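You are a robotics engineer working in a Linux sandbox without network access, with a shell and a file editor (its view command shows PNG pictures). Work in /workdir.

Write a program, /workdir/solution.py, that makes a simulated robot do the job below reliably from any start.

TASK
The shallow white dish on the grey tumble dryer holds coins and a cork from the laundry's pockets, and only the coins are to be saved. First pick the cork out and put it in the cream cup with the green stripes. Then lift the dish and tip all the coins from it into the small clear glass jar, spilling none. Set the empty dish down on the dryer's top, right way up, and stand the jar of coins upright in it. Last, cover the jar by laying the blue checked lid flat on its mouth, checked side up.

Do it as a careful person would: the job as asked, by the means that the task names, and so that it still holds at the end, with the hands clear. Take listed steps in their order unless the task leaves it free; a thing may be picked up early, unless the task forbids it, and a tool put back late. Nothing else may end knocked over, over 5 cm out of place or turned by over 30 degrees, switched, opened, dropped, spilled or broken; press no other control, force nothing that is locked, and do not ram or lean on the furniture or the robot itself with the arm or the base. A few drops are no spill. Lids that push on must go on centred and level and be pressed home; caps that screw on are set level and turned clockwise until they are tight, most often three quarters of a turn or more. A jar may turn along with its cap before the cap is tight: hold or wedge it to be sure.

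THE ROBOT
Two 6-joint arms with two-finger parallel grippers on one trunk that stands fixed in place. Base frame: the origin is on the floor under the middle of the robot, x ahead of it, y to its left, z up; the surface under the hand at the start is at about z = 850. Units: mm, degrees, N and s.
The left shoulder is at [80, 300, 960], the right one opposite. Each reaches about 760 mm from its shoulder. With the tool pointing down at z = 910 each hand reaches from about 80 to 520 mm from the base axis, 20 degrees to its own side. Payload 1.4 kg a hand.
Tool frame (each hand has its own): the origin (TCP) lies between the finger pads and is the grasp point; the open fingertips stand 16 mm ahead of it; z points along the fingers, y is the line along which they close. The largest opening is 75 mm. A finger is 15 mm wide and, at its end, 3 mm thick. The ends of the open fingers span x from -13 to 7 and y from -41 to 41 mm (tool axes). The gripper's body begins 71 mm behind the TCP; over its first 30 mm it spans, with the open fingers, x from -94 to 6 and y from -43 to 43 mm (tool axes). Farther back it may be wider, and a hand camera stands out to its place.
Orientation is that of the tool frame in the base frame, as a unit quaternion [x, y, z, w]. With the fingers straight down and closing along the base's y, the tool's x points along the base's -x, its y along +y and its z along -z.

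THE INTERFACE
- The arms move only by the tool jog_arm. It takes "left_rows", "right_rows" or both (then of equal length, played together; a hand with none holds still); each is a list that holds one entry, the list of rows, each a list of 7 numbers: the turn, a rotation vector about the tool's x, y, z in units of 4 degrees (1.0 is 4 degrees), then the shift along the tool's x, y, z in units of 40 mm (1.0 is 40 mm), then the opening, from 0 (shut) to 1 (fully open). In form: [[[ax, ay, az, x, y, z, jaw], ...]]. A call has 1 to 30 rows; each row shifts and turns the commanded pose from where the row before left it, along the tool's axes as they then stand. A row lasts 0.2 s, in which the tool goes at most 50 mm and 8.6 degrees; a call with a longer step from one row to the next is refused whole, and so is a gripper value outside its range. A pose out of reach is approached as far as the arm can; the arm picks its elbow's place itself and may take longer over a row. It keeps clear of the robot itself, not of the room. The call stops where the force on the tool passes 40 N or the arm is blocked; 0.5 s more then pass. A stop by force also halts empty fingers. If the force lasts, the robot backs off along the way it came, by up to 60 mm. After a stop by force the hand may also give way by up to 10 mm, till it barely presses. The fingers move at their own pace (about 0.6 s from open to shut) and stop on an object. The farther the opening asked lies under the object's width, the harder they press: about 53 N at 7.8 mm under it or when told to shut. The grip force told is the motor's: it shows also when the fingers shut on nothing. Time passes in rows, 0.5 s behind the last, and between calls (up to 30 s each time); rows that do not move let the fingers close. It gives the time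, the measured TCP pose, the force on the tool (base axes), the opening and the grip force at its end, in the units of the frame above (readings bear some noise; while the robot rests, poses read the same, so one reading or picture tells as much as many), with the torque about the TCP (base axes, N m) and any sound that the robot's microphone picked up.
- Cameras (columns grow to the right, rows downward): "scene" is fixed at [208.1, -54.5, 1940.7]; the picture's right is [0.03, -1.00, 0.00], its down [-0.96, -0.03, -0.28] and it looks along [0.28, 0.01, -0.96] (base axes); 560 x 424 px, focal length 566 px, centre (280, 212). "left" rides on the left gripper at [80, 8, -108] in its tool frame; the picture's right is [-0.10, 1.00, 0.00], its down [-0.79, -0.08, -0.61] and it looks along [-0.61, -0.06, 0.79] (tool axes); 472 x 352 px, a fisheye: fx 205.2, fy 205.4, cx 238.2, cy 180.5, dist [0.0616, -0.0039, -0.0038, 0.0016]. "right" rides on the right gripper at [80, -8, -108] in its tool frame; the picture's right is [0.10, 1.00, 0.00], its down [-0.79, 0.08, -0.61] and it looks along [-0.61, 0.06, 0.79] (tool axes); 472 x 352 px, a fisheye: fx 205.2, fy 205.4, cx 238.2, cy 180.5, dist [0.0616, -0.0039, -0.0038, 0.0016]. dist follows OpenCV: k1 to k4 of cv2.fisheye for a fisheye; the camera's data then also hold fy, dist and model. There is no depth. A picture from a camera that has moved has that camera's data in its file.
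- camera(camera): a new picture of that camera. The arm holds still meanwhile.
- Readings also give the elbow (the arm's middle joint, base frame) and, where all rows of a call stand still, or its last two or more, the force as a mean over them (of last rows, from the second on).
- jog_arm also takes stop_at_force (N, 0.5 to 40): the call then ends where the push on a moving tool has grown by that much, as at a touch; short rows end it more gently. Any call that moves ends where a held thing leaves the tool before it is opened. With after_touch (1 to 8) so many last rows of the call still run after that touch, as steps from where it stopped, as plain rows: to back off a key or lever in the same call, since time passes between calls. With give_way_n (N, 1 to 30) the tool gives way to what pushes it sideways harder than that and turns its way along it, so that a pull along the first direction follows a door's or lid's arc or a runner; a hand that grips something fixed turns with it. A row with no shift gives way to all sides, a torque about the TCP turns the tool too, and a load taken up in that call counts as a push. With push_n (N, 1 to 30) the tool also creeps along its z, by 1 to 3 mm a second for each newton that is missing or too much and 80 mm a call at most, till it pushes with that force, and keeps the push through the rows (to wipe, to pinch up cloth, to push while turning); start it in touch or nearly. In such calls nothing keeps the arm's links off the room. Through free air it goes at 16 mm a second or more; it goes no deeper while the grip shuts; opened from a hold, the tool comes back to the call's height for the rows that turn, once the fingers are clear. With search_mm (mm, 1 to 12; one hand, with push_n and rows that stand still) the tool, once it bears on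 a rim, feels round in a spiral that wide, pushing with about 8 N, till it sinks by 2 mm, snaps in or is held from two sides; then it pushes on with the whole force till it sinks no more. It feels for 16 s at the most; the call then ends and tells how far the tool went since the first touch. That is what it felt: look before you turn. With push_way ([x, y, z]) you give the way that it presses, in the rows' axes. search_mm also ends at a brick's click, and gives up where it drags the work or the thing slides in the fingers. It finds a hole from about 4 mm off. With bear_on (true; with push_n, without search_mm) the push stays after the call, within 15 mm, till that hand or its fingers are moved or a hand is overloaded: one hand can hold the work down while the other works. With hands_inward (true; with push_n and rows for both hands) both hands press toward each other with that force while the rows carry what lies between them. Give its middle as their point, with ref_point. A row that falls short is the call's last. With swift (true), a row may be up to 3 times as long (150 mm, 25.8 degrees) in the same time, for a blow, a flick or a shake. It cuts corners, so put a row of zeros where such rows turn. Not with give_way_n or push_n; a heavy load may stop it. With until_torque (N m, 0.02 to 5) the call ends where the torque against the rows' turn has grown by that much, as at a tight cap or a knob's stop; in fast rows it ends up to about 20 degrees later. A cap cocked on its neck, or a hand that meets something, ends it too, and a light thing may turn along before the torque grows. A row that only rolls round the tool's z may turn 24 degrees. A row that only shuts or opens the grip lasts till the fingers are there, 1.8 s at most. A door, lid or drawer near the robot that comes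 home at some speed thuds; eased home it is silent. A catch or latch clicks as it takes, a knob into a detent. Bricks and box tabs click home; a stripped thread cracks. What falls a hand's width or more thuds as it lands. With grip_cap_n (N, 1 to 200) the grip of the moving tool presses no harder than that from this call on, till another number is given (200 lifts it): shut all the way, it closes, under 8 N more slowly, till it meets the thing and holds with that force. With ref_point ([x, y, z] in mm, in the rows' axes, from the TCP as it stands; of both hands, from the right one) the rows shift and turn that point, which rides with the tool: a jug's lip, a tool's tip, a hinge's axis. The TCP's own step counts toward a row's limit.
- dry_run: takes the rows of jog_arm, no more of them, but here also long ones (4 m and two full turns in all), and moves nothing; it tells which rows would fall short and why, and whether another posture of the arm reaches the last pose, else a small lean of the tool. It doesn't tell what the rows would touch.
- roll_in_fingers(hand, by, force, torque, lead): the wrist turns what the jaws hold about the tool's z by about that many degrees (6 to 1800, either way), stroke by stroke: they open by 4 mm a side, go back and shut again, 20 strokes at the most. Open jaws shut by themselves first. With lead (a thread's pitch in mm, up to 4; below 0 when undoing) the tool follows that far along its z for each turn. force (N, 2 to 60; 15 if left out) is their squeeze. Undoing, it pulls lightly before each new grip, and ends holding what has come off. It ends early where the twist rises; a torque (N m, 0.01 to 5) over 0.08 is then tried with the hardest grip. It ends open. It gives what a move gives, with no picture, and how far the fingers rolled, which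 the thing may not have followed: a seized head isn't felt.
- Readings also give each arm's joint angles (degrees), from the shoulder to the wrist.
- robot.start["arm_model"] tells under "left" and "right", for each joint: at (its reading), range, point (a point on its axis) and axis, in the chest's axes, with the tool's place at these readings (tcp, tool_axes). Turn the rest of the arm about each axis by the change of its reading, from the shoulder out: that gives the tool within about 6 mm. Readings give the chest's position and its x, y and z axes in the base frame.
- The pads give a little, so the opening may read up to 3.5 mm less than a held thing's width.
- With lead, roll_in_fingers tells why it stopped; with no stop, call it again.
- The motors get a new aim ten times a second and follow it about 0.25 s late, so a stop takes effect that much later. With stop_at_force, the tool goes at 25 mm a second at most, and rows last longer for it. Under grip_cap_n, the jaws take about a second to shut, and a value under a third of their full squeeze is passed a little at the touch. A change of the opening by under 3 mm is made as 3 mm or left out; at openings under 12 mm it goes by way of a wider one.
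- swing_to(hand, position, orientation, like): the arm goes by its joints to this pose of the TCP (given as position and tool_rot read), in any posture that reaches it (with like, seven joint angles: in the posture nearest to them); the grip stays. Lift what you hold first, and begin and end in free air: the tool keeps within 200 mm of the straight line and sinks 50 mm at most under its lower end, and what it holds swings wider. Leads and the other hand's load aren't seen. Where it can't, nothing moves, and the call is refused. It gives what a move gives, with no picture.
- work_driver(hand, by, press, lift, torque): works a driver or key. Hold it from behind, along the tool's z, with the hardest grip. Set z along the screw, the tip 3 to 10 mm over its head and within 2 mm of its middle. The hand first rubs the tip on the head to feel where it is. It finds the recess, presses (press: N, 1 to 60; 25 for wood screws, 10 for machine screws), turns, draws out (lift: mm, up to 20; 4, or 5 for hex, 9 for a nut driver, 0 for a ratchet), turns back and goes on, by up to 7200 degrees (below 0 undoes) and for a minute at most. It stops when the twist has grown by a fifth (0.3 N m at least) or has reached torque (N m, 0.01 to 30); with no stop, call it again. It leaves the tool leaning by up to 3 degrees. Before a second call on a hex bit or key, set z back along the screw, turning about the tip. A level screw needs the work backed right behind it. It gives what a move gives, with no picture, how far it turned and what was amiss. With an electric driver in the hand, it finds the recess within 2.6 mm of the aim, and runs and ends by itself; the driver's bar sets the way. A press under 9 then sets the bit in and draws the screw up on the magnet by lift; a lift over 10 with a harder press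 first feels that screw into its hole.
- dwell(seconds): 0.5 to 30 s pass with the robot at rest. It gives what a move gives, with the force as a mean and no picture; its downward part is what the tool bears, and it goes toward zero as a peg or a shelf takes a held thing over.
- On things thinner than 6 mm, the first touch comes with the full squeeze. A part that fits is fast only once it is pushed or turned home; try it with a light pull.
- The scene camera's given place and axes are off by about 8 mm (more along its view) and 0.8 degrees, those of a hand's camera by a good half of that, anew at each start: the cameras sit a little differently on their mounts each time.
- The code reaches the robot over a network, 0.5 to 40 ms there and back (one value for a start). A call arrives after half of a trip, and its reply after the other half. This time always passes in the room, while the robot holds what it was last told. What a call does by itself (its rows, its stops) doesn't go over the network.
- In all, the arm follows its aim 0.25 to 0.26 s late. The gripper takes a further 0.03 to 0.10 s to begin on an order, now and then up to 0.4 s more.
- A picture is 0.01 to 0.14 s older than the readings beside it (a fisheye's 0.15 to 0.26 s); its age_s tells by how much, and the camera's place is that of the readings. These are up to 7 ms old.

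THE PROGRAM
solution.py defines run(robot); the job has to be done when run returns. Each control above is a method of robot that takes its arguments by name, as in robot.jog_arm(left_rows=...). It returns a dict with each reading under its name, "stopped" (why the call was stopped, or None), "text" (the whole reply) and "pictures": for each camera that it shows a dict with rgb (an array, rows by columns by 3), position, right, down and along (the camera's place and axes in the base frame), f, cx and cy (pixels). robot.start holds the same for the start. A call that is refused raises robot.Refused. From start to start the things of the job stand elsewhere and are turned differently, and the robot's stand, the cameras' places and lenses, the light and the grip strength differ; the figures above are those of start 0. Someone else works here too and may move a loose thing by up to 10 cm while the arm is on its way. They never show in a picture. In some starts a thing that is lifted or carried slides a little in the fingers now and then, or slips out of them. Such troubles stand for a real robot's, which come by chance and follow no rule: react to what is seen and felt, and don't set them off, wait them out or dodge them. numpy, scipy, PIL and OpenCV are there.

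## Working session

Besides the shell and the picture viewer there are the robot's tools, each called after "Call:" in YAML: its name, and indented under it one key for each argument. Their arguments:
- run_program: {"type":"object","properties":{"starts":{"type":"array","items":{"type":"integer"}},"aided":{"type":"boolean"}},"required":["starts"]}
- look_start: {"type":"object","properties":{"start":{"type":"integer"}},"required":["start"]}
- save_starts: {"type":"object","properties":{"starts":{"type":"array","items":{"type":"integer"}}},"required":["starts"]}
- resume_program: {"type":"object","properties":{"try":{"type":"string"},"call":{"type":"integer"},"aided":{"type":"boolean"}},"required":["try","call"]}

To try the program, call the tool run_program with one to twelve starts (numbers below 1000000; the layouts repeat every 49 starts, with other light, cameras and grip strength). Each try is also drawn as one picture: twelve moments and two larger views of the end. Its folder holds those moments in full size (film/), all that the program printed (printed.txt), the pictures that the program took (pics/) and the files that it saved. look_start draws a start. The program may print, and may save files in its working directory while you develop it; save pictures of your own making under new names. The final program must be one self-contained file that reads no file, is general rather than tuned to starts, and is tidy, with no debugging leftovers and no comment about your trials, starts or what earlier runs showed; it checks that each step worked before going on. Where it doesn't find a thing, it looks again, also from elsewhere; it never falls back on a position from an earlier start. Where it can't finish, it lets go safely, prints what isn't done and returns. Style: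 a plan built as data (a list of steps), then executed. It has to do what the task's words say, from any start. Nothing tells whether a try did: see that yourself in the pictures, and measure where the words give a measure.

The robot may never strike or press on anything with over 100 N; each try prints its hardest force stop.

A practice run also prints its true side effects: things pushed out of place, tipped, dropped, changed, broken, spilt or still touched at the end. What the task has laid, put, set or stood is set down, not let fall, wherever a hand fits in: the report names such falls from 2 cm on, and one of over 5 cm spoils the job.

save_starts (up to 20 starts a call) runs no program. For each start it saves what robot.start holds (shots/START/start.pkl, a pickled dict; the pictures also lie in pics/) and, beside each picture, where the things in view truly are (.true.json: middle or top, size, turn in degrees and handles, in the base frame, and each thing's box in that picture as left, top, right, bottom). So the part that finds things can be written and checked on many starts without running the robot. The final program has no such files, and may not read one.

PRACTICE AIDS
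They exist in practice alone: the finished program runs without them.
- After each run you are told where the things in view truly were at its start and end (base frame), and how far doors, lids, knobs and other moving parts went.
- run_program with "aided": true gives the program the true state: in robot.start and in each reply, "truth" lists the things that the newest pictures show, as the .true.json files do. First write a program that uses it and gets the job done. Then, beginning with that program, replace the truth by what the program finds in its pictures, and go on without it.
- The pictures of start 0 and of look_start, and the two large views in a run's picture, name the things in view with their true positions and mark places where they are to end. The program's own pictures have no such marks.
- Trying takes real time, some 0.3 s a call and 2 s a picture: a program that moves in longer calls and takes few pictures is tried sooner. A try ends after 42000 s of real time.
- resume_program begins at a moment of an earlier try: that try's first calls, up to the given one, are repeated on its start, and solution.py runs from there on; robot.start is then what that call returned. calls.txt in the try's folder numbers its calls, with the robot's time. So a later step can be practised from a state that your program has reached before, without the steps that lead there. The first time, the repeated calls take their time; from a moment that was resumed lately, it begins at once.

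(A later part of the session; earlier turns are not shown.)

Call:
resume_program:
  try: "038_start114"
  call: 219
  aided: true

```text
start 114: the program ran to its end; ended at 417 s after 117 calls; force stops 0; side effects: none; picture: runs/039_start114/film.png
truly, at the start (base frame, mm): cork middle [662.0, -152.0, 878.0], turned -90.0 degrees; rinsed cider cup middle [731.0, -14.0, 879.0], turned -3.0 degrees; trinket dish middle [650.0, -170.0, 862.0], turned -90.0 degrees; yoghurt jar middle [585.0, 12.0, 884.0], turned 73.0 degrees; coin middle [644.0, -184.0, 863.0], turned -170.0 degrees; coin middle [666.0, -186.0, 861.0], turned -51.0 degrees; tumble dryer top top [585.0, 0.0, 850.0], turned -90.0 degrees; spare jam lid middle [747.0, 149.0, 855.0], turned 81.0 degrees; tumble dryer water tank middle [368.0, 188.0, 768.0], slid to 0.0 (shut 0.0, open 200.0); tumble dryer program dial middle [286.0, 5.0, 776.0], turned to 0.0 degrees (shut 0.0, open 315.0); washing machine program dial middle [296.0, 655.0, 776.0], turned to 0.0 degrees (shut 0.0, open 315.0); guest towel middle [570.0, 650.0, 861.0], its own corners [[354.0, 776.0, 853.0], [355.0, 768.0, 859.0], [352.0, 763.0, 864.0], [370.0, 770.0, 870.0]], 26% lying open
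truly, at the end (base frame, mm): cork middle [725.0, -11.0, 874.0], turned -129.0 degrees; rinsed cider cup middle [731.0, -14.0, 879.0], turned -2.0 degrees; trinket dish middle [468.0, 113.0, 862.0], turned -63.0 degrees; yoghurt jar middle [466.0, 116.0, 892.0], turned 76.0 degrees; coin middle [475.0, 122.0, 866.0], turned 130.0 degrees; coin middle [456.0, 118.0, 865.0], turned -34.0 degrees; tumble dryer top top [585.0, 0.0, 850.0], turned -90.0 degrees; spare jam lid middle [748.0, 149.0, 855.0], turned 81.0 degrees; guest towel middle [570.0, 650.0, 861.0], its own corners [[354.0, 776.0, 853.0], [355.0, 768.0, 859.0], [352.0, 763.0, 864.0], [370.0, 770.0, 870.0]], 26% lying open; tumble dryer water tank middle [368.0, 188.0, 768.0], slid to 0.0 (shut 0.0, open 200.0)
truly, parts that move: tumble dryer water tank slides from 0 (shut) to 200 (open) mm: 0 at the start, 0 to 0 on the way, 0 at the end; tumble dryer program dial turns from 0 (shut) to 315 (open) degrees: 0 at the start, 0 to 0 on the way, 0 at the end; washing machine program dial turns from 0 (shut) to 315 (open) degrees: 0 at the start, 0 to 0 on the way, 0 at the end
  !! setback #238 succeeds>cover_jar>stack>take: ('no hand can bring the lid to its place',)
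Setback: no hand can bring the lid to its place.
  !! setback #255 succeeds>cover_jar>stack>take: ('no hand can bring the lid to its place',)
Setback: no hand can bring the lid to its place.
  !! setback #272 succeeds>cover_jar>stack>take: ('no hand can bring the lid to its place',)
Setback: no hand can bring the lid to its place.
  !! setback #289 succeeds>cover_jar>stack>take: ('no hand can bring the lid to its place',)
Setback: no hand can bring the lid to its place.
  !! setback #314 succeeds>cover_jar>stack>take: ('no hand can bring the lid to its place',)
Setback: no hand can bring the lid to its place.
  !! setback #336 succeeds>cover_jar>stack>take: ('no hand can bring the lid to its place',)
Setback: no hand can bring the lid to its place.
!! CRASH Traceback (most recent call last):
  File "solution.py", line 1910, in run
    try: _run(robot)
         ~~~~^^^^^^^
  File "solution.py", line 1940, in _resumed
    carry_out(bot, PLAN[_STEP:])
    ~~~~~~~~~^^^^^^^^^^^^^^^^^^^
  File "solution.py", line 1843, in carry_out
    raise Unfinished(step)
<run_path>.Unfinished: Step(words='lay the lid on the jar', act=<function cover_jar at 0x7f38777820c0>, check=functools.partial(<function stacked at 0x7f38777822a0>, 'lid', 'jar', 7))
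```

```bash
cd /workdir && cat build.sh && wc -l dev/p*.py && cat dev/p0_head.py dev/p1_geom.py dev/p6_arm.py
```

```text
#!/bin/bash
cd /workdir; cat dev/p[0-9]_*.py > solution.py
if [ "$1" != final ]; then cat dev/z_log.py $1 >> solution.py; fi
python3 dev/lint.py
    6 dev/p0_head.py
   88 dev/p1_geom.py
   79 dev/p2_view.py
  114 dev/p3_shapes.py
  245 dev/p4_world.py
  181 dev/p5_search.py
  207 dev/p6_arm.py
  298 dev/p7_plan.py
  379 dev/p8_job.py
  264 dev/p9_steps.py
   28 dev/pics.py
   17 dev/pour.py
 1906 total
"""Put the cork in the cup, tip the coins into the jar, stand the jar in the dish and lay the lid on it.

The things are found by fitting their outlines to the pictures. One estimate holds their poses together
with those of the hands and cameras, so every look also corrects for how far the soft arms are off.
PLAN lists the steps; each is carried out, checked by sight, and tried again after a setback.
"""
import itertools
import math
from collections import Counter, namedtuple
from functools import lru_cache, partial

import cv2
import numpy as np
from scipy import ndimage
from scipy.spatial.transform import Rotation

TOP = 850.0
TOP_DEPTH = 550.0
HANDS = ('left', 'right')
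OPEN = 75.0
UP = np.array([0.0, 0.0, 1.0])


# ---------------------------------------------------------------- poses

def turn(vector):
    """Rotation matrix of a rotation vector in degrees."""
    return cv2.Rodrigues(np.radians(np.asarray(vector, float)))[0]


def turn_vector(matrix):
    return Rotation.from_matrix(matrix).as_rotvec(degrees=True)


def pose(axes=np.eye(3), at=(0, 0, 0)):
    result = np.eye(4)
    result[:3, :3], result[:3, 3] = axes, at
    return result


def inverse(frame):
    return pose(frame[:3, :3].T, -frame[:3, :3].T @ frame[:3, 3])


def apply(frame, points):
    return np.asarray(points, float) @ frame[:3, :3].T + frame[:3, 3]


def shifted(frame, by):
    return pose(frame[:3, :3], frame[:3, 3] + by)


def unit(vectors):
    vectors = np.asarray(vectors, float)
    return vectors / (np.linalg.norm(vectors, axis=-1, keepdims=True) + 1e-12)


def level(yaw):
    """The level unit vector with this heading."""
    return np.array([np.cos(np.radians(yaw)), np.sin(np.radians(yaw)), 0.0])


def heading(vector):
    return np.degrees(np.arctan2(vector[1], vector[0]))


def lean(frame):
    """Angle between a frame's z axis and the vertical."""
    return np.degrees(np.arccos(np.clip(frame[2, 2], -1, 1)))


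def aim(yaw, pitch, roll=0.0):
    """Tool axes with the fingers pitched below the level; at no roll the camera hangs beneath."""
    return turn([0, 0, yaw]) @ turn([0, 90 + pitch, 0]) @ turn([0, 0, roll])


def gap(a, b):
    """Distance and angle between two poses."""
    cosine = (np.sum(a[:3, :3] * b[:3, :3]) - 1) / 2
    return np.linalg.norm(a[:3, 3] - b[:3, 3]), np.degrees(np.arccos(np.clip(cosine, -1, 1)))


def between(a, b, mm, degrees):
    """Evenly spaced poses after a up to b, no step longer than told."""
    distance, angle = gap(a, b)
    count = int(max(1, np.ceil(distance / mm), np.ceil(angle / degrees)))
    spin, shift = turn_vector(a[:3, :3].T @ b[:3, :3]), b[:3, 3] - a[:3, 3]
    return [pose(a[:3, :3] @ turn(spin * k / count), a[:3, 3] + shift * k / count)
            for k in range(1, count + 1)]


def circle(radius, z, count=48):
    angle = np.arange(count) * 2 * np.pi / count
    return np.c_[radius * np.cos(angle), radius * np.sin(angle), np.full(count, float(z))]


# ---------------------------------------------------------------- arms

# Degrees by which friction keeps each moving joint behind its aim.
FRICTION_LAG = np.array([0.15, 0.72, 0.36, 0.2, 0.25, 0.2])
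LEAST_BEND = 12.5           # a straighter elbow sways and misreads forces
SPARE = 3.0                 # degrees kept from a joint's end in planning
HELD_WIDTH = {'cork': (13, 42), 'dish': (4, 16), 'jar': (48.3, 58), 'lid': (52, 69), 'coin': (16, 27)}


class Setback(Exception):
    """Something did not go as meant; the step has to look again and start over."""


class Arm:
    """Kinematics of one arm: a swivel, three parallel hinges, a sideways wrist and a roll."""

    def __init__(self, model, chest):
        points = np.array(model['point']) + chest
        reading, axes = np.delete(model['at'], 2), np.array(model['tool_axes'])
        self.limits = np.delete(model['range'], 2, axis=0)
        self.base, self.shoulder_z = points[0] * (1, 1, 0), points[1, 2]
        self.shoulder_out = np.linalg.norm((points[1] - points[0])[:2])
        upper, fore = points[3] - points[1], points[4] - points[3]
        wrist = points[6] + axes[2] * ((points[5] - points[6]) @ axes[2])
        self.upper, self.fore, self.neck = map(np.linalg.norm, (upper, fore, wrist - points[4]))
        self.wrist = axes @ (wrist - model['tcp'] - chest)
        self.straight = reading[2] - np.degrees(np.arccos(unit(upper) @ unit(fore)))
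        self.stretch = (self.upper + self.fore) * math.cos(math.radians(LEAST_BEND / 2))

    def bearing(self, point):
        return heading(point - self.base)

    def solve(self, tool):
        """Joint angles for a tool pose (elbow up, stretched toward it if it is too far), and the reach left."""
        x, y, z = apply(tool, self.wrist) - self.base
        swivel = math.atan2(y, x)
        cos, sin = math.cos(swivel), math.sin(swivel)
        ahead, aside = tool[0, :3] * cos + tool[1, :3] * sin, tool[1, :3] * cos - tool[0, :3] * sin
        pitch = math.atan2(-tool[2, 2], ahead[2])
        out = math.hypot(x, y) - self.shoulder_out - self.neck * math.cos(pitch)
        up = z - self.shoulder_z + self.neck * math.sin(pitch)
        span = min(math.hypot(out, up), self.stretch)
        bend = math.acos(max(-1.0, (span ** 2 - self.upper ** 2 - self.fore ** 2) / (2 * self.upper * self.fore)))
        rise = math.atan2(up, out) + math.atan2(self.fore * math.sin(bend), self.upper + self.fore * math.cos(bend))
        angles = (swivel, -rise, bend, pitch + rise - bend, math.asin(aside[2]), math.atan2(aside[0], aside[1]))
        return np.degrees(angles) + (0, 90, self.straight, -self.straight, 90, 0), self.stretch - math.hypot(out, up)

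    def joints(self, tool):
        return self.solve(tool)[0]

    def skeleton(self, joints):
        """The places of the shoulder, elbow, nod joint and wrist, and the tool's axes."""
        swivel, sink, bend, nod, aside, roll = joints - (0, 90, self.straight, -self.straight, 90, 0)
        plane, places = turn([0, 0, swivel]), [np.array([self.shoulder_out, 0, self.shoulder_z])]
        for length, pitch in zip((self.upper, self.fore, self.neck), np.cumsum((sink, bend, nod))):
            places.append(places[-1] + length * turn([0, pitch, 0])[:, 0])
        axes = plane @ turn([0, 90 + sink + bend + nod, 0]) @ turn([-aside, 0, 0]) @ turn([0, 0, roll])
        return apply(pose(plane, self.base), places), axes

    def tool(self, joints):
        places, axes = self.skeleton(joints)
        return pose(axes, places[-1] - axes @ self.wrist)

    def nearest(self, tool):
        """This pose, or one as near to it as the joints allow."""
        return self.tool(np.clip(self.joints(tool), *self.limits.T))

    def blocks(self, tool):
        """Convex blocks that enclose the links and the camera's stalk."""
        cube = np.array(list(itertools.product((-1, 1), repeat=3)))
        places = [*self.skeleton(self.joints(tool))[0], apply(tool, (-44, 0, -120))]
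        links = [(a, b, 36) for a, b in zip(places, places[1:])]
        links.append((*apply(tool, [(0, 0, -116), (88, 0, -116)]), 14))
        return [np.vstack([a + size * cube, b + size * cube]) for a, b, size in links]

    def ease(self, tool):
        """The least leeway, counted like degrees, to a joint's end, to full stretch and to the other arm."""
        joints, reach_left = self.solve(tool)
        apart = math.hypot(tool[0, 3] - self.base[0], tool[1, 3] + self.base[1])
        return min((joints - self.limits[:, 0]).min(), (self.limits[:, 1] - joints).min(),
                   SPARE + reach_left / (4 if reach_left > 0 else 1), (apart - 215) / 5)


class Hand:
    """One gripper. Its methods take true poses and allow for how the readings and the motors are off."""

    def __init__(self, name, robot, world):
        self.name, self.robot, self.world = name, robot, world
        self.arm = Arm(robot.start['arm_model'][name], robot.start['chest position'])
        self.read = self.told = self.last_seen = self.reading(robot.start)
        self.jaw, self.load, self.first_hold, self.ways = OPEN, None, None, np.zeros(6)
        world.put(name, self.read, HAND_SPREAD)

    def reading(self, reply):
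        return pose(Rotation.from_quat(reply[self.name + '_tool_rot']).as_matrix(), reply[self.name + '_position'])

    @property
    def tool(self):
        return self.world[self.name]

    @property
    def width(self):
        return self.world.opening[self.name]

    def grips(self, name):
        return HELD_WIDTH[name][0] < self.width < HELD_WIDTH[name][1]

    def as_read(self, tool):
        """What the readings will be when the hand is truly at this pose."""
        return pose(tool[:3, :3] @ self.tool[:3, :3].T @ self.read[:3, :3],
                    tool[:3, 3] + self.read[:3, 3] - self.tool[:3, 3])

    def as_true(self, read):
        return pose(read[:3, :3] @ self.read[:3, :3].T @ self.tool[:3, :3],
                    read[:3, 3] + self.tool[:3, 3] - self.read[:3, 3])

    def ease(self, tool):
        return self.arm.ease(self.as_read(tool))

    def sweep(self, first, last, pace):
        """Poses from one to another as the joints go evenly."""
        ends = [self.arm.joints(self.as_read(end)) for end in (first, last)]
        for count in itertools.count(len(between(first, last, pace, pace / 5))):
            path = [self.as_true(self.arm.tool(joints)) for joints in np.linspace(*ends, count + 1)]
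            if all(np.all(np.array(gap(a, b)) < (1.3 * pace, pace / 4)) for a, b in zip(path, path[1:])):
                return path[1:]

    def play(self, aims, **options):
        """Send the motors through these aims, one row each; what they cannot reach of an aim, they drop."""
        for first in range(0, len(aims), 30):
            rows, before, behind = [], self.told, gap(self.read, self.told)[0]
            for target in aims[first:first + 30]:
                step = inverse(self.told) @ target
                rows.append([*map(float, turn_vector(step[:3, :3]) / 4), *map(float, step[:3, 3] / 40),
                             float(self.jaw / OPEN)])
                self.told = pose(Rotation.from_matrix(target[:3, :3]).as_matrix(), target[:3, 3])
            try:
                reply = self.robot.jog_arm(**{self.name + '_rows': [rows]}, **options)
            except self.robot.Refused as refusal:
                self.told = before
                raise Setback(str(refusal)) from refusal
            read = self.reading(reply)
            true = self.as_true(read)
            self.world.local[self.name] = pose(Rotation.from_matrix(true[:3, :3]).as_matrix(), true[:3, 3])
            self.read, self.world.opening[self.name] = read, reply[self.name + '_grip_width']
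            strained = 'out of reach' in reply['text']
            cut_short = reply['stopped'] or (strained and max(gap(before, self.told)) > 0.01)
            if cut_short or strained:
                self.told = pose(read[:3, :3], (read if cut_short else self.told)[:3, 3])
            if self.load and not self.jaw and not self.grips(self.load):
                raise Setback(f'the {self.load} slipped out of the fingers')
            if cut_short or gap(read, self.told)[0] > max(50, behind + 5):
                raise Setback(reply['stopped'] or f'the {self.name} arm fell short')

    def leading(self, joints):
        """The aim that brings the joints here against friction, given the ways they last went."""
        return self.arm.tool(joints + FRICTION_LAG * self.ways)

    def follow(self, path, sag=1.0):
        """Go through true poses; sag is how much of the arm's present sag is expected at the end."""
        joints, aims = self.arm.joints(self.read), [self.told]
        shift = self.told[:3, 3] - self.leading(joints)[:3, 3]
        spin = turn_vector(self.told[:3, :3] @ self.leading(joints)[:3, :3].T)
        for tool, share in zip(path, np.linspace(1, sag, len(path) + 1)[1:]):
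            before, joints = joints, self.arm.joints(self.as_read(tool))
            self.ways = np.clip(self.ways + (joints - before) / 0.25, -1, 1)
            elbow_pace = 2 + gap(self.arm.tool(before), self.arm.tool(joints))[0] / 5
            for step in np.linspace(before, joints, 2 + int(abs(joints[2] - before[2]) / elbow_pace))[1:]:
                lead = self.leading(step)
                lead = self.arm.nearest(pose(turn(spin * share) @ lead[:3, :3], lead[:3, 3] + shift * share))
                aims += between(aims[-1], lead, 48, 8.4)
        self.play(aims[1:])
        self.rest()

    def rest(self):
        """Hold still until the arm has stopped swaying."""
        for _ in range(4):
            before = self.read
            self.play([self.told])
            if gap(before, self.read)[0] < 1.5:
                return

    def move(self, goal, pace=8.0, sag=1.0):
        self.follow(between(self.tool, goal, pace, pace / 3), sag)

    def error(self, goal):
        """How far the hand is from a pose, in mm; height, which the joints hold worst, counts less."""
        miss = goal[:3, 3] - self.tool[:3, 3]
        return max(np.linalg.norm(miss[:2]), abs(miss[2]) / 1.7, gap(self.tool, goal)[1])

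    def settle(self, goal, within=1.5, rounds=3):
        """Move to a near pose and work off what the soft joints leave over."""
        for gain in (1.0, 0.8, 0.6, 0.6)[:rounds]:
            if self.error(goal) > within:
                spin = turn_vector(goal[:3, :3] @ self.tool[:3, :3].T)
                shift = goal[:3, 3] - self.tool[:3, 3]
                self.move(pose(turn(gain * spin) @ self.tool[:3, :3], self.tool[:3, 3] + gain * shift), 6)

    def open(self, width):
        self.jaw = min(width, OPEN)
        self.play([self.told] * 4)

    def shut(self, force):
        self.jaw = 0.0
        self.play([self.told] * 7, grip_cap_n=force)
```

```bash
cd /workdir && cat dev/p7_plan.py
```

```text
# ---------------------------------------------------------------- choosing poses

WALL_SLOPE = 43.0           # of the dish
FULL_TILT = 122.0           # a coin may catch at the foot of the dish's wall until well past the vertical
TILTS = (52, 59, 66, 74, 82, 88, 93, 98, 104, 110, 116, FULL_TILT, 126, 130, 133, 136, 139, 143, 147)
SEAT = 24.0                 # how far from the dish's axis a coin lies when it has slid to the wall
PITCHES = (75, 68, 61, 55, 50, 45, 41, 38, 35, 32, 29, 26, 23)
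FINGERTIP = (7, 0, 16)      # its corner on the camera's side
OPENING = {'cork': 48.0, 'dish': 25.0, 'jar': OPEN, 'lid': OPEN, 'coin': 48.0}
GRIP_FORCE = {'cork': 25, 'dish': 200, 'jar': 30, 'lid': 20, 'coin': 15}

# A hand and the pose its tool takes, counted from the foot of the thing.
Grip = namedtuple('Grip', 'hand tool')
# The lip's bearing in the dish's frame, the heading in which the coins run out, how far that heading
# swings round the jar until the dish is vertical, and the side of the hand (1 is left) that the lip is on.
Pour = namedtuple('Pour', 'lip heading swing side')
# A thing to be stood elsewhere on the way, the grip for it and the place.
Halt = namedtuple('Halt', 'name grip spot')


@lru_cache(maxsize=None)
def hand_points(opening):
    """Points all over the gripper, the wrist and the camera, in the tool frame."""
    pairs = [pair for block in gripper_blocks(opening) if len(block) == 8
             for pair in ((block[i], block[i | bit]) for i in range(8) for bit in (1, 2, 4) if not i & bit)]
    pairs.append((np.array([0, 0, -116]), np.array([88, 0, -116])))
    lines = [np.linspace(a, b, 2 + int(np.linalg.norm(b - a) / 10)) for a, b in pairs]
    wrist = [circle(36, z, 12) + (-44, 0, 0) for z in (-120, -150, -180, -205)]
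    camera = [(88 + x, y, -116 + z) for x, z in ((13, 0), (-13, 0), (0, 13), (0, -13)) for y in (-18, 0, 18)]
    return np.unique(np.vstack([*lines, *wrist, camera]).round(1), axis=0)


@lru_cache(maxsize=None)
def thing_points(name):
    heights = np.linspace(0, HEIGHT[name], 5)
    return np.vstack([circle(np.interp(z, *PROFILE[name].T[::-1]), z, 20) for z in heights])


def clearance(points, things, handle=True):
    """Least distance from points to some things; the cup's handle may point any way."""
    least = np.inf
    for name, frame in things.items():
        local = apply(inverse(frame), points)
        z = local[:, 2]
        beside = np.hypot(local[:, 0], local[:, 1]) - np.interp(z, *PROFILE[name].T[::-1])
        above = z - HEIGHT[name] - (2.5 if name == 'cup' else 1.0)
        if name == 'dish' or (name == 'cup' and not handle):
            distance = np.hypot(0.85 * (beside + 2), np.maximum(above + 2, 0)) - 2
            distance = np.where(beside < 0, np.minimum(distance, z - FLOOR + 3), distance)
        else:
            beside = beside - (25 if name == 'cup' else 0)
            distance = np.where((beside > 0) & (above > 0), np.hypot(beside, above), np.maximum(beside, above))
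        least = min(least, distance.min())
    return least


def without(things, *names):
    return {name: frame for name, frame in things.items() if name not in names}


def headroom(tool, opening):
    """Height over the top of all of the hand but its fingertips."""
    points = hand_points(opening)
    return apply(tool, points[points[:, 2] < -20])[:, 2].min() - TOP


def lifted(hand, tool, by):
    """A pose so much higher: straight above, or where the arm cannot, swung up from the shoulder."""
    straight, read = shifted(tool, by * UP), hand.as_read(tool)
    if hand.ease(straight) >= min(SPARE + 1.5, hand.ease(tool)):
        return straight
    joints = hand.arm.joints(read)
    swing = np.degrees(by / (np.linalg.norm((tool[:3, 3] - hand.arm.base)[:2]) - hand.arm.shoulder_out))
    return hand.as_true(hand.arm.tool(joints - (0, swing, 0, 0, 0, 0)) @ inverse(hand.arm.tool(joints)) @ read)


def unease(ease):
    return np.interp(ease, (SPARE, SPARE + 1.5, 9), (35, 15, 0))


def awkwardness(hand, tool, opening, things):
    """A cost that grows as a pose comes near the arm's limits, the top or other things."""
    ease = hand.ease(tool)
    if ease < SPARE:
        return np.inf
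    room = min(clearance(apply(tool, hand_points(opening)), things), 2 * headroom(tool, opening))
    return np.inf if room < 3 else unease(ease) + max(0, 16 - room) * 1.5


def lip_point(bearing):
    """The inner edge of the dish's rim, in the dish's frame."""
    return 52.7 * level(bearing) + 24 * UP


def grips(name, frame, bearing):
    """Tool poses, counted from its foot, for taking a thing that lies at this bearing, each with a cost."""
    if name == 'dish':
        for swerve, roll in itertools.product((0, -20, 20, -40, 40), (90, -90)):
            axes = aim(bearing + swerve, WALL_SLOPE, roll)
            yield abs(swerve) / 10, pose(axes, lip_point(bearing + swerve + 180) - axes @ (-2, 0, -2))
    elif lean(frame) > 45:
        for pitch, yaw, aside in itertools.product((90, 82, *PITCHES[::2]), range(0, 360, 15), (0, -8, 8)):
            skew, axes = abs((yaw + 90) % 180 - 90), aim(heading(frame[:3, 2]) + yaw, pitch)
            if skew <= 30 or (skew >= 75 and not aside):
                cost = abs(pitch - 65) / 10 + min(skew / 2.5, 100 - skew) + abs(aside)
                yield cost, pose(axes, frame[:3, 2] * HEIGHT[name] / 2 - axes @ (2, aside, 10))
    else:
        for pitch, swerve in itertools.product(PITCHES, (0, -20, 20, -40, 40, -65, 65)):
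            axes, cost = aim(bearing + swerve, pitch), abs(pitch - 66) / 5 + abs(swerve) / 8
            if name == 'cork':
                yield cost, pose(axes, 29 * UP - axes @ (-1, 0, 7))
            elif name == 'jar':
                yield cost, pose(axes, 44 * UP - axes @ (-3, 0, 1))
            elif name == 'coin':
                yield cost, pose(axes, -2 * level(bearing + swerve) - axes @ FINGERTIP)
            else:
                corner = 1.5 * UP - max(0, pitch - 45) / 8 * level(bearing + swerve)
                yield cost, pose(axes, corner - axes @ FINGERTIP)


def squared(name, held):
    """A cylinder's pose in the hand, once the pads have turned it square to them and centred it."""
    middle = HEIGHT[name] / 2 * UP
    axis = unit(held[:3, 2] * ((0, 1, 0) if abs(held[1, 2]) > 0.8 else (1, 0, 1)))
    axes = turn(np.degrees(np.cross(held[:3, 2], axis))) @ held[:3, :3]
    return pose(axes, apply(held, middle) * (1, 0, 1) - axes @ middle)


def workable_grips(hands, name, things):
    """The grips that are in reach and clear of the other things, cheapest first."""
    foot, others = things[name][:3, 3], without(things, name)
    found = [(cost + awkwardness(hand, shifted(tool, foot), OPENING[name], others), Grip(hand, tool))
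             for hand in hands for cost, tool in grips(name, things[name], hand.arm.bearing(foot))]
    return sorted((item for item in found if item[0] < np.inf), key=lambda item: item[0])


def cheapest(options):
    """The (cost, choice) with the least cost; the choice is None if nothing is possible."""
    cost, choice = min(options, key=lambda item: item[0], default=(np.inf, None))
    return cost, choice if cost < np.inf else None


def upright(held, yaw, foot):
    """The tool pose, heading this way, that has a held thing stand upright with its foot here."""
    ahead = held[2, :3] if abs(held[2, 2]) < 0.85 else held[2, :3] - held[0, :3]
    return pose(turn([0, 0, yaw - heading(ahead)]), foot) @ inverse(held)


def set_down_heading(hand, name, held, foot, things):
    """The cost and heading of the best way to stand a held thing with its foot here."""
    bearing = hand.arm.bearing(foot)
    return cheapest((abs(swerve) / 8 + awkwardness(hand, upright(held, bearing + swerve, foot), OPENING[name],
                                                   things), bearing + swerve)
                    for swerve in (0, -20, 20, -40, 40))


def transfer(hands, name, things, foot, onto=()):
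    """The cost and grip of the best way to bring a thing upright to this foot."""
    best = np.inf, None
    for cost, grip in workable_grips(hands, name, things):
        if cost < best[0]:
            held = inverse(grip.tool) @ pose(things[name][:3, :3])
            cost += set_down_heading(grip.hand, name, held, foot, without(things, name, *onto))[0]
            best = cheapest([best, (cost, grip)])
    return best


def into_cup(hand, held, things, bound=np.inf):
    """The cost and tool pose, counted from the cup's foot, that bring a held cork lowest into the cup."""
    cup, others = {'cup': things['cup']}, without(things, 'cup', 'cork')
    foot = things['cup'][:3, 3]
    bearing, cork = hand.arm.bearing(foot), apply(held, thing_points('cork'))
    best = bound, None
    for (swerve, roll), pitch, short in itertools.product(
            ((0, 0), (-30, 0), (30, 0), (0, -35), (0, 35), (0, -60), (0, 60), (0, -85), (0, 85)),
            (*PITCHES, 20, 17, 14, 10, 5), (0, 8, 14, 19, 23, 27)):
        axes = aim(bearing + swerve, pitch, roll)
        lowest = foot - short * level(bearing) - axes @ cork.mean(0) + (FLOOR + 20) * UP
        cost = abs(swerve) / 8 + abs(roll) / 6 + short ** 2 / 45 + lean(pose(axes) @ held) / 10
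        if cost > best[0]:
            continue
        for rise in range(int(max(0, 7 - headroom(pose(axes, lowest), 36))), 70, 3):
            tool = pose(axes, lowest + rise * UP)
            ease = hand.ease(tool)
            total = cost + np.interp(rise, (0, 15, 34, 70), (0, 5, 20, 110)) + unease(ease)
            if total > best[0] or ease < SPARE:
                break
            points = apply(tool, hand_points(36))
            room = min(clearance(points, cup, False), headroom(tool, 36), clearance(apply(tool, cork), cup, False) + 3)
            if room > 5 and clearance(points, others) > 7:
                best = cheapest([best, (total + 2.5 * max(0, 12 - room), shifted(tool, -foot))])
    return best


def pouring(pour, tilt, jar, offset=(0, 0, 0)):
    """The dish's pose at this tilt, with its lip just over the near half of the jar's mouth.

    The offset counts along the way in which the coins run out, to the left of it, and up. Beyond the
    full tilt the dish also spins about a coin that is still caught, which lets the wrist go further.
    """
    spin = pour.side * 1.2 * max(0, tilt - FULL_TILT)
    way = turn([0, 0, pour.heading + pour.side * pour.swing * min(tilt, 90) / 90 + 0.7 * spin])
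    lip = (np.interp(tilt, (110, 150), (-9, -17)), -SEAT * math.sin(math.radians(spin)),
           HEIGHT['jar'] + np.interp(tilt, (0, 43, 65, 90), (34, 14, 10, 9)))
    axes = way @ turn([0, tilt, 0]) @ turn([0, 0, spin - pour.lip])
    return pose(axes, jar + way @ np.add(lip, offset) - axes @ lip_point(pour.lip - spin))


def best_pour(hand, held, things, coins):
    """The cost and choice of the best way to tip a held dish over the jar, toward the coins if it can."""
    jar, others = things['jar'][:3, 3], without(things, 'jar', 'dish')
    ahead, into_tool = heading(held[2, :3]), inverse(held)
    side = np.sign(np.cross(held[2, :3], held[0, :3])[2])
    best = np.inf, None
    for aside, swing, swerve in itertools.product((52, 60, 45, 68, 37), (15, 0, 30, 45), (15, 30, 0, 45, -15, 60)):
        pour = Pour(ahead + side * aside, hand.arm.bearing(jar) + side * (swerve + aside), swing, side)
        slide = np.linalg.norm(coins - SEAT * level(pour.lip))
        cost, worst = abs(swerve) / 15 + swing / 12 + slide / 1.5, 0.0
        for tilt in (FULL_TILT, 0, 70, 95, 45, 20):
            dish = pouring(pour, tilt, jar)
            worst = max(worst, awkwardness(hand, dish @ into_tool, 6, others))
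            if cost + worst >= best[0] or clearance(apply(dish, thing_points('dish')), others) < 6:
                break
        else:
            beyond = [awkwardness(hand, pouring(pour, tilt, jar) @ into_tool, 6, others) for tilt in TILTS[-6:]]
            best = cheapest([best, (cost + worst + 3 * np.isinf(np.cumsum(beyond)).sum(), pour)])
    return best


def free_spots(top, things, radius):
    """Places on the top with room for a thing of this radius, each with a cost for being cramped."""
    inset = radius + 30
    for x, y in itertools.product(*(np.arange(low + inset, high - inset, 25.0) for low, high in zip(*top))):
        spot = np.array([x, y, TOP])
        room = clearance(spot[None] + 22 * UP, things) - radius
        inside = any(np.linalg.norm((frame[:3, 3] - spot)[:2]) < RADIUS[name] for name, frame in things.items())
        if room > 30 and not inside:
            yield max(0, 70 - room) / 4, spot


def plan_cork(hands, things):
    """The cost and grip of the best way to bring the cork straight into the cup."""
    best = np.inf, None
    for hand in hands:
        for cost, grip in workable_grips([hand], 'cork', things)[:8]:
            if cost < best[0]:
                held = inverse(grip.tool) @ pose(things['cork'][:3, :3])
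                effort, tool = into_cup(hand, held, things, best[0] - cost)
                best = best if tool is None else (cost + effort, grip)
    return best


def plan_pour(hands, things, coins):
    """The cost and grip of the best way to lift the dish and tip it over the jar."""
    return cheapest((cost + best_pour(grip.hand, inverse(grip.tool), things, coins)[0], grip)
                    for cost, grip in workable_grips(hands, 'dish', things))


def plan_drag(hands, things):
    """The cost and choice of the best way to slide the lid nearer under the shut fingertips."""
    foot, others, options = things['lid'][:3, 3], without(things, 'lid'), []
    for hand, swerve in itertools.product(hands, (0, -30, 30, -60, 60)):
        bearing = hand.arm.bearing(foot)
        track = np.linspace(foot, foot - 65 * level(bearing + swerve), 3)
        if min(clearance(thing_points('lid') + at, others) for at in track[1:]) < 5:
            continue
        for pitch, roll, short in itertools.product(PITCHES, (0, -60, 60), (10, 17, 24)):
            axes = aim(bearing, pitch, roll)
            tool = pose(axes, HEIGHT['lid'] * UP - short * level(bearing) - axes @ FINGERTIP)
            cost = max(awkwardness(hand, shifted(tool, at), 0, others) for at in track)
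            options.append((cost + abs(pitch - 50) / 5 + abs(roll) / 6 + abs(swerve) / 4 + short,
                            Halt('lid', Grip(hand, tool), track[-1])))
    return cheapest(options)


def riders(things, name):
    """The things that rest in or on this one."""
    return [thing for thing, base in RESTS if base == name and thing in things
            and gap(things[thing], shifted(things[name], RESTS[thing, base] * UP))[0] < RADIUS[name]]


def plan_halt(hands, top, name, things, onward):
    """The cost and choice of first standing a thing where the hands can better go on with it."""
    moved = [name, *riders(things, name)]
    spots = sorted(free_spots(top, without(things, *moved), RADIUS[name]),
                   key=lambda item: item[0] + np.linalg.norm(item[1][:2] - (450, 0)) / 15)
    best = np.inf, None
    for tried, (cost, spot) in enumerate(spots[:60:3]):
        if best[1] and tried > 3:
            break
        effort, grip = transfer(hands, name, things, spot, moved)
        if cost + effort < best[0]:
            carried = {each: shifted(things[each], spot - things[name][:3, 3]) for each in moved}
            rest = onward({**things, **carried, name: pose(at=spot)})[0]
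            best = cheapest([best, (cost + effort + rest, Halt(name, grip, spot))])
    return best
```

```bash
cd /workdir && cat dev/p8_job.py
```

```text
# ---------------------------------------------------------------- looking and moving about

LID_DEPTH = 3.2             # the lid's blue ends short of its edge, so it looks this much further off than it is
CREEP = {**dict.fromkeys(PROFILE, 2.0), 'lid': 0.4}     # how far a held thing tends to move between two looks


def camera_pose(picture):
    axes = np.array([picture['right'], picture['down'], picture['along']]).T
    return pose(Rotation.from_matrix(axes).as_matrix(), picture['position'])


def camera_mount(hand):
    """Where a hand's camera is meant to sit in its tool frame."""
    side = 1 if hand == 'left' else -1
    return camera_pose({'right': (-0.0975 * side, 0.9952, 0), 'down': (-0.7873, -0.077 * side, -0.6117),
                        'along': (-0.6087, -0.0597 * side, 0.7911), 'position': (80, 8 * side, -108.4)})


class Robot:
    """Both hands and all cameras: looks, finds things, and picks them up and puts them down."""

    def __init__(self, robot):
        self.robot, self.world = robot, World()
        self.hands = [Hand(name, robot, self.world) for name in HANDS]
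        self.top = None
        self.wanted = ['cup', 'dish', 'lid', 'jar', 'cork']
        self.missing, self.handled, self.last_place, self.alarms = set(self.wanted), set(), {}, Counter()
        self.world.put('scene', camera_pose(robot.start['pictures']['scene']), spread(0.6, (6, 6, 12)))
        for hand in self.hands:
            self.world.put(hand.name + ' eye', camera_mount(hand.name), spread(0.35, (3, 3.5, 5)), hand.name)

    @property
    def things(self):
        """The poses of all known things that no hand holds."""
        return {name: self.world[name] for name in PROFILE if name in self.world and not self.world.parent[name]}

    def holder(self, name):
        return next((hand for hand in self.hands if hand.load == name), None)

    def lose(self, name):
        if name in self.world:
            self.last_place[name] = self.world.at(name)
        self.world.forget(name)
        self.missing.add(name)

    def view(self, camera):
        """A fresh picture in which the robot's own parts are marked."""
        view = View(camera if camera == 'scene' else camera + ' eye',
                    self.robot.camera(camera=camera)['pictures'][camera])
        if camera == 'scene':
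            view.blank_room()
        into = inverse(self.world[view.frame])
        for hand in self.hands:
            blocks = [apply(into @ hand.tool, block) for block in gripper_blocks(hand.width)]
            if hand.name != camera:
                blocks += [apply(into, block) for block in hand.arm.blocks(hand.read)]
            for block in blocks:
                if hand.name == camera or block[:, 2].min() > 10:
                    view.blank(block)
        return view

    def grow_doubts(self):
        """Allow for all that may have changed since the last look."""
        for hand in self.hands:
            distance, angle = gap(hand.last_seen, hand.read)
            hand.last_seen = hand.read
            if distance + angle > 0.3:
                self.world.loosen(hand.name, spread(min(1.5, 0.3 + distance / 250 + angle / 70),
                                                    min(4.0, 0.8 + distance / 50 + angle / 30)))
                if hand.load:
                    self.world.loosen(hand.load, sliding(self.world.local[hand.load], CREEP[hand.load]))
        for name, frame in self.things.items():
            touched = any(clearance(apply(hand.tool, hand_points(hand.width // 10 * 10)), {name: frame}, False) < 5
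                          for hand in self.hands)
            self.world.loosen(name, standing(3 if touched else 0.4) if lean(frame) < 5 else resting(frame, 3))

    def look(self, *cameras, sought=()):
        """Correct the world by new pictures; returns the views and the things seen in them.

        Where a hand's camera misses its load or a sought thing, the load or the hand may be further off.
        """
        self.grow_doubts()
        world, views = self.world, [self.view(camera) for camera in cameras]
        fit, seen = world.matched(views)
        for hand, view in itertools.product(self.hands, views):
            if view.frame != hand.name + ' eye':
                continue
            if hand.load and fit.borne_out(seen, hand.load, view) < 0.7:
                slid = world.with_slide(view, hand.load, fit.borne_out(seen, hand.load, view))
                if slid:
                    world, (fit, seen) = slid, slid.matched(views)
            if not all(fit.borne_out(seen, name, view) for name in sought):
                looser = world.copy()
                looser.loosen(hand.name, spread(1.5, 5))
                looser, seen_looser = looser.matched(views)
                if all(looser.borne_out(seen_looser, name, view) for name in sought):
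                    fit, seen = looser, seen_looser
        self.world.adopt(fit)
        return views, seen

    def watch(self, hand, *names, scene=False):
        """Look, and stop if one of these things is gone, unless that has twice proved a false alarm."""
        views, seen = self.look(hand.name, *['scene'] * scene, sought=names)
        for name in names:
            if not self.world.borne_out(seen, name) and not scene:
                seen = seen + self.look('scene')[1]
            if not self.world.borne_out(seen, name) and self.alarms[name] < 2:
                self.alarms[name] += 1
                self.missing.add(name)
                raise Setback(f'the {name} is not where it was')
        return views

    def find(self, view, name):
        """Search a whole picture for a thing; tells whether it was found."""
        if self.top is None and name == 'jar' and self.things:
            self.top = find_top(self.world, view)
        region = np.array([(250, -600), (950, 600)])
        if self.top is not None:
            region = np.array([self.top[0] - (0, 60), (self.top[0, 0] + TOP_DEPTH, self.top[1, 1] + 60)])
        best = np.inf, None
        for seat in seats(name, name in self.handled):
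            trial = self.world.copy()
            trial.forget(name)
            merit = search(trial, view, name, candidates(trial, view, name, seat, region))
            if merit and 1 - merit < best[0] - 0.05:
                best = 1 - merit, trial
            if best[0] < 0.25:
                break
        if best[1]:
            if name in self.world and gap(self.world[name], best[1][name])[0] > 8:
                self.alarms[name] = 0
            self.world.adopt(best[1])
        return bool(best[1])

    def take_stock(self, camera):
        """Check on all things in one picture, and search it for those that are not where they were."""
        (view,), seen = self.look(camera)
        for name in self.wanted:
            if self.holder(name) or self.world.borne_out(seen, name):
                self.missing.discard(name)
            elif name == 'cork' and self.holder('dish'):
                continue
            elif name in self.missing or (camera == 'scene' and self.world.expected(view, name)[3] > 0.6):
                self.missing.add(name)
                if self.find(view, name):
                    self.missing.discard(name)
        return view

    def viewpoints(self, needed):
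        """Cameras to look through in turn; the arms move between them to open up new views."""
        yield 'scene'
        yield from (hand.name for hand in self.hands if not self.parked(hand))
        self.clear_hands()
        yield 'scene'
        places = {**self.last_place, **{name: frame[:3, 3] for name, frame in self.things.items()}}
        places.setdefault('cork', places.get('dish'))
        middle = 0.0 if self.top is None else self.top[:, 1].mean()
        likely = [places[name] for name in needed if name in self.missing and places.get(name) is not None]
        for place in likely + [np.array([x, middle + y, TOP]) for x in (780, 480) for y in (-130, 130)]:
            hand = min(self.hands, key=lambda each: np.linalg.norm(place - each.arm.base))
            out = np.clip(np.linalg.norm((place - hand.arm.base)[:2]) - 120, 340, 540)
            self.travel(hand, self.aloft(hand, hand.arm.bearing(place), out, 52))
            yield hand.name
            self.park(hand)

    def survey(self, *needed):
        for camera in self.viewpoints(needed):
            self.take_stock(camera)
            lost = [name for name in needed if name in self.missing]
            if not lost:
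                return
        raise Setback(f'the {lost[0]} was not found')

    def bulk(self, hand, tool):
        """Points all over a hand and its load at this pose."""
        points = hand_points(round(hand.width, -1))
        if hand.load:
            points = np.vstack([points, apply(self.world.local[hand.load], thing_points(hand.load))])
        return apply(tool, points)

    def room(self, hand, tool):
        """How far a hand and its load would be from the top and all other things."""
        points = self.bulk(hand, tool)
        return min(clearance(points, self.things), points[:, 2].min() - TOP)

    def clear_of_things(self, hand, tool):
        """The lowest pose above this one from which the hand can travel."""
        poses = [lifted(hand, tool, by) for by in range(0, 130, 10)]
        return next((each for each in poses if self.room(hand, each) >= 20), poses[-1])

    def confirm_free(self, hand, tool, *besides, ease=-1.0):
        """Stop if, by what is known now, a pose is out of reach or another thing is in its way."""
        if hand.ease(tool) < ease or clearance(self.bulk(hand, tool), without(self.things, *besides), False) < 0:
            raise Setback(f'the place chosen for the {hand.name} hand does not do any more')

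    def travel(self, hand, goal):
        """Go up, across and down to a pose, no higher than it takes to keep clear."""
        ends = [self.clear_of_things(hand, end) for end in (hand.tool, goal)]
        for height in min(end[2, 3] for end in ends) + np.arange(0, 260, 20):
            first, last = (lifted(hand, end, max(0, height - end[2, 3])) for end in ends)
            across = hand.sweep(first, last, 18 if hand.load else 30)
            if min(self.room(hand, tool) for tool in across) > 16:
                path = between(hand.tool, first, 12, 4) + across + between(last, goal, 12, 4)
                return hand.follow(path, sag=hand.load in ('dish', 'jar'))
        raise Setback(f'there is no free way for the {hand.name} hand')

    @staticmethod
    def aloft(hand, bearing=None, out=330, pitch=65):
        """A pose high over the top, so far out along a bearing; without one, off to the hand's own side."""
        yaw = 40 * np.sign(hand.arm.base[1]) if bearing is None else bearing
        return hand.as_true(pose(aim(yaw, pitch), hand.arm.base + out * level(yaw) + (TOP + 150) * UP))

    def parked(self, hand):
        return gap(hand.tool, self.aloft(hand))[0] < 30

    def park(self, hand):
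        if not self.parked(hand):
            self.travel(hand, self.aloft(hand))

    def clear_hands(self):
        for hand in self.hands:
            if hand.load:
                self.set_aside(hand)
            self.park(hand)

    def home_in(self, hand, goal, *names, within=1.5, scene=False):
        """Look and correct until the hand is at goal(), which follows what is seen."""
        for _ in range(3):
            hand.settle(goal(), within)
            self.watch(hand, *names, scene=scene)
            if hand.error(goal()) < 2 * within:
                return hand.settle(goal(), within, 2)
        if hand.error(goal()) > 3 * within:
            raise Setback(f'the {hand.name} hand does not get to its place')

    def pick_up(self, name, grip):
        hand, world = grip.hand, self.world

        def goal(up=0, back=0):
            return lifted(hand, shifted(grip.tool, world.at(name) - back * grip.tool[:3, 2]), up)

        self.handled.add(name)
        self.park(next(other for other in self.hands if other is not hand))
        far, near = {'dish': ((30, 35), (0, 28)), 'jar': ((70, 0), (45, 0))}.get(name, ((60, 0), (22, 0)))
        hand.jaw, planned_ease = max(38, OPENING[name]), hand.ease(goal())
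        self.travel(hand, goal(*far))
        self.watch(hand, name)
        self.take_stock('scene')
        self.confirm_free(hand, goal(), name, ease=min(planned_ease - 2.5, SPARE))
        self.home_in(hand, lambda: goal(*near), name, within=2.0)
        if name == 'dish':
            hand.move(goal(0, 11), 5)
            hand.open(OPENING[name])
        self.home_in(hand, goal, *[name] * (name != 'jar'))
        if name == 'coin':
            hand.move(lifted(hand, hand.tool, -14), 3)
        hand.shut(GRIP_FORCE[name])
        if not hand.grips(name):
            self.missing.add(name)
            raise Setback(f'the fingers missed the {name}')
        for rider in riders(self.things, name):
            self.lose(rider)
        held, lying = inverse(hand.tool) @ world[name], lean(world[name]) > 45
        doubt = spread(5, 3) if lying or name == 'dish' else spread(2, 0.6 if name == 'lid' else 1.5)
        world.put(name, squared(name, held) if lying or name in ('jar', 'lid') else held, doubt, hand.name)
        hand.load, hand.first_hold = name, world.local[name]
        hand.move(lifted(hand, hand.tool, 35 if name == 'dish' else 25), 5)
        self.look(hand.name)
        return hand

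    def drag(self, name, grip, spot):
        """Press the shut fingertips on a flat thing and slide it to a spot."""
        hand, world = grip.hand, self.world

        def goal(up):
            return lifted(hand, shifted(grip.tool, world.at(name)), up)

        hand.jaw = 0.0
        self.travel(hand, goal(50))
        self.watch(hand, name, scene=True)
        self.home_in(hand, lambda: goal(15), name, within=2.0)
        hand.move(goal(-10), 3)
        hand.move(shifted(hand.tool, spot - world.at(name)), 4)
        world.put(name, pose(at=spot), standing(10))
        hand.move(lifted(hand, hand.tool, 50), 6, sag=0)
        self.park(hand)

    def put_down(self, hand, goal, *targets, hover=25):
        """Carry the load to goal(), which follows what is seen, let go and draw back."""
        name, world = hand.load, self.world
        self.travel(hand, self.clear_of_things(hand, lifted(hand, goal(), hover + 10)))
        self.watch(hand, *targets, scene=True)
        self.take_stock('scene')
        self.confirm_free(hand, goal(), *targets)
        self.home_in(hand, lambda: lifted(hand, goal(), hover), *targets, within=2.0)
        hand.move(lifted(hand, goal(), 7), 4)
        self.look(hand.name)
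        height = np.inf
        while goal()[2, 3] + 2 < hand.tool[2, 3] < height - 1:
            height = hand.tool[2, 3]
            hand.move(lifted(hand, goal(), -1), 3)
        foot = (*world.at(name)[:2], max([TOP, *(world.at(target)[2] + RESTS[name, target] for target in targets)]))
        world.put(name, pose(at=foot), standing(3))
        hand.load = None
        hand.open(hand.width + (OPEN if name in ('jar', 'lid') else 12))
        for target in targets:
            world.loosen(target, standing(2))
        if name == 'dish':
            hand.move(shifted(hand.tool, -30 * hand.tool[:3, 2]), 5, sag=0)
        hand.move(lifted(hand, hand.tool, 55), 8, sag=0)
        return self.look(hand.name)

    def landed(self, hand, foot):
        """The load's pose in the hand once it stands here.

        If it has sagged so far that the hand would meet the top, landing has to push it part of the way back.
        """
        now = self.world.local[hand.load]
        return max([now, *between(now, hand.first_hold, 1, 1)],
                   key=lambda held: min(8, headroom(upright(held, 0, foot), OPENING[hand.load])))

    def stand(self, hand, foot, *targets):
        """Stand the load upright with its foot at foot(), which follows what is seen."""
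        name = hand.load
        yaw = set_down_heading(hand, name, self.landed(hand, foot()), foot(), without(self.things, *targets))[1]
        if yaw is None:
            self.set_aside(hand)
            raise Setback(f'the {name} has to be taken anew')
        beyond = LID_DEPTH * (name == 'lid') * level(yaw)
        self.put_down(hand, lambda: upright(self.landed(hand, foot()), yaw, foot() + beyond), *targets)

    def set_aside(self, hand, drawback=None):
        """Stand the load on a free spot of the top, near by unless drawback(spot) speaks against it."""
        name, things, best = hand.load, self.things, (np.inf, None)
        astray = [things[other][:3, 3] for other in self.missing if other in things]
        spots = [(cost + np.linalg.norm(spot - self.world.at(name)) / 40
                  + 50 * any(np.linalg.norm(spot - at) < 160 + RADIUS[name] for at in astray), spot)
                 for cost, spot in free_spots(self.top, things, RADIUS[name])]
        for cost, spot in sorted(spots, key=lambda item: item[0]):
            if cost < best[0]:
                effort, yaw = set_down_heading(hand, name, self.landed(hand, spot), spot, things)
                if cost + effort < best[0]:
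                    best = cheapest([best, (cost + effort + (drawback(spot) if drawback else 0), (spot, yaw))])
        if best[1] is None:
            raise Setback(f'there is no free spot for the {name}')
        spot, yaw = best[1]
        self.put_down(hand, lambda: upright(self.landed(hand, spot), yaw, spot))

    def recover(self):
        """After a setback: feel what the hands still hold, and raise them over anything they may have lost."""
        for hand in self.hands:
            if self.parked(hand):
                continue
            load, hand.load = hand.load, None
            hand.play([hand.told] * 5)
            if load and hand.grips(load):
                hand.load = load
            elif load:
                self.lose(load)
            if not hand.load:
                hand.open(hand.width + 12)
                if self.room(hand, hand.tool) < 15 and abs(hand.tool[2, 1]) > 0.5:
                    hand.move(shifted(hand.tool, -28 * hand.tool[:3, 2]), 5, sag=0)
            rise = 10 if hand.load else max(30, TOP + 100 - self.bulk(hand, hand.tool)[:, 2].min())
            hand.move(self.clear_of_things(hand, lifted(hand, hand.tool, rise)), 6, sag=0)

    def release(self):
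        """Lower whatever the hands hold until it sinks no more, and leave it there."""
        for hand in self.hands:
            if hand.load:
                height = np.inf
                while TOP + 25 < hand.tool[2, 3] < height - 2:
                    height = hand.tool[2, 3]
                    hand.move(lifted(hand, hand.tool, -10), 3)
                self.lose(hand.load)
                hand.load = None
                hand.open(hand.width + 12)
```

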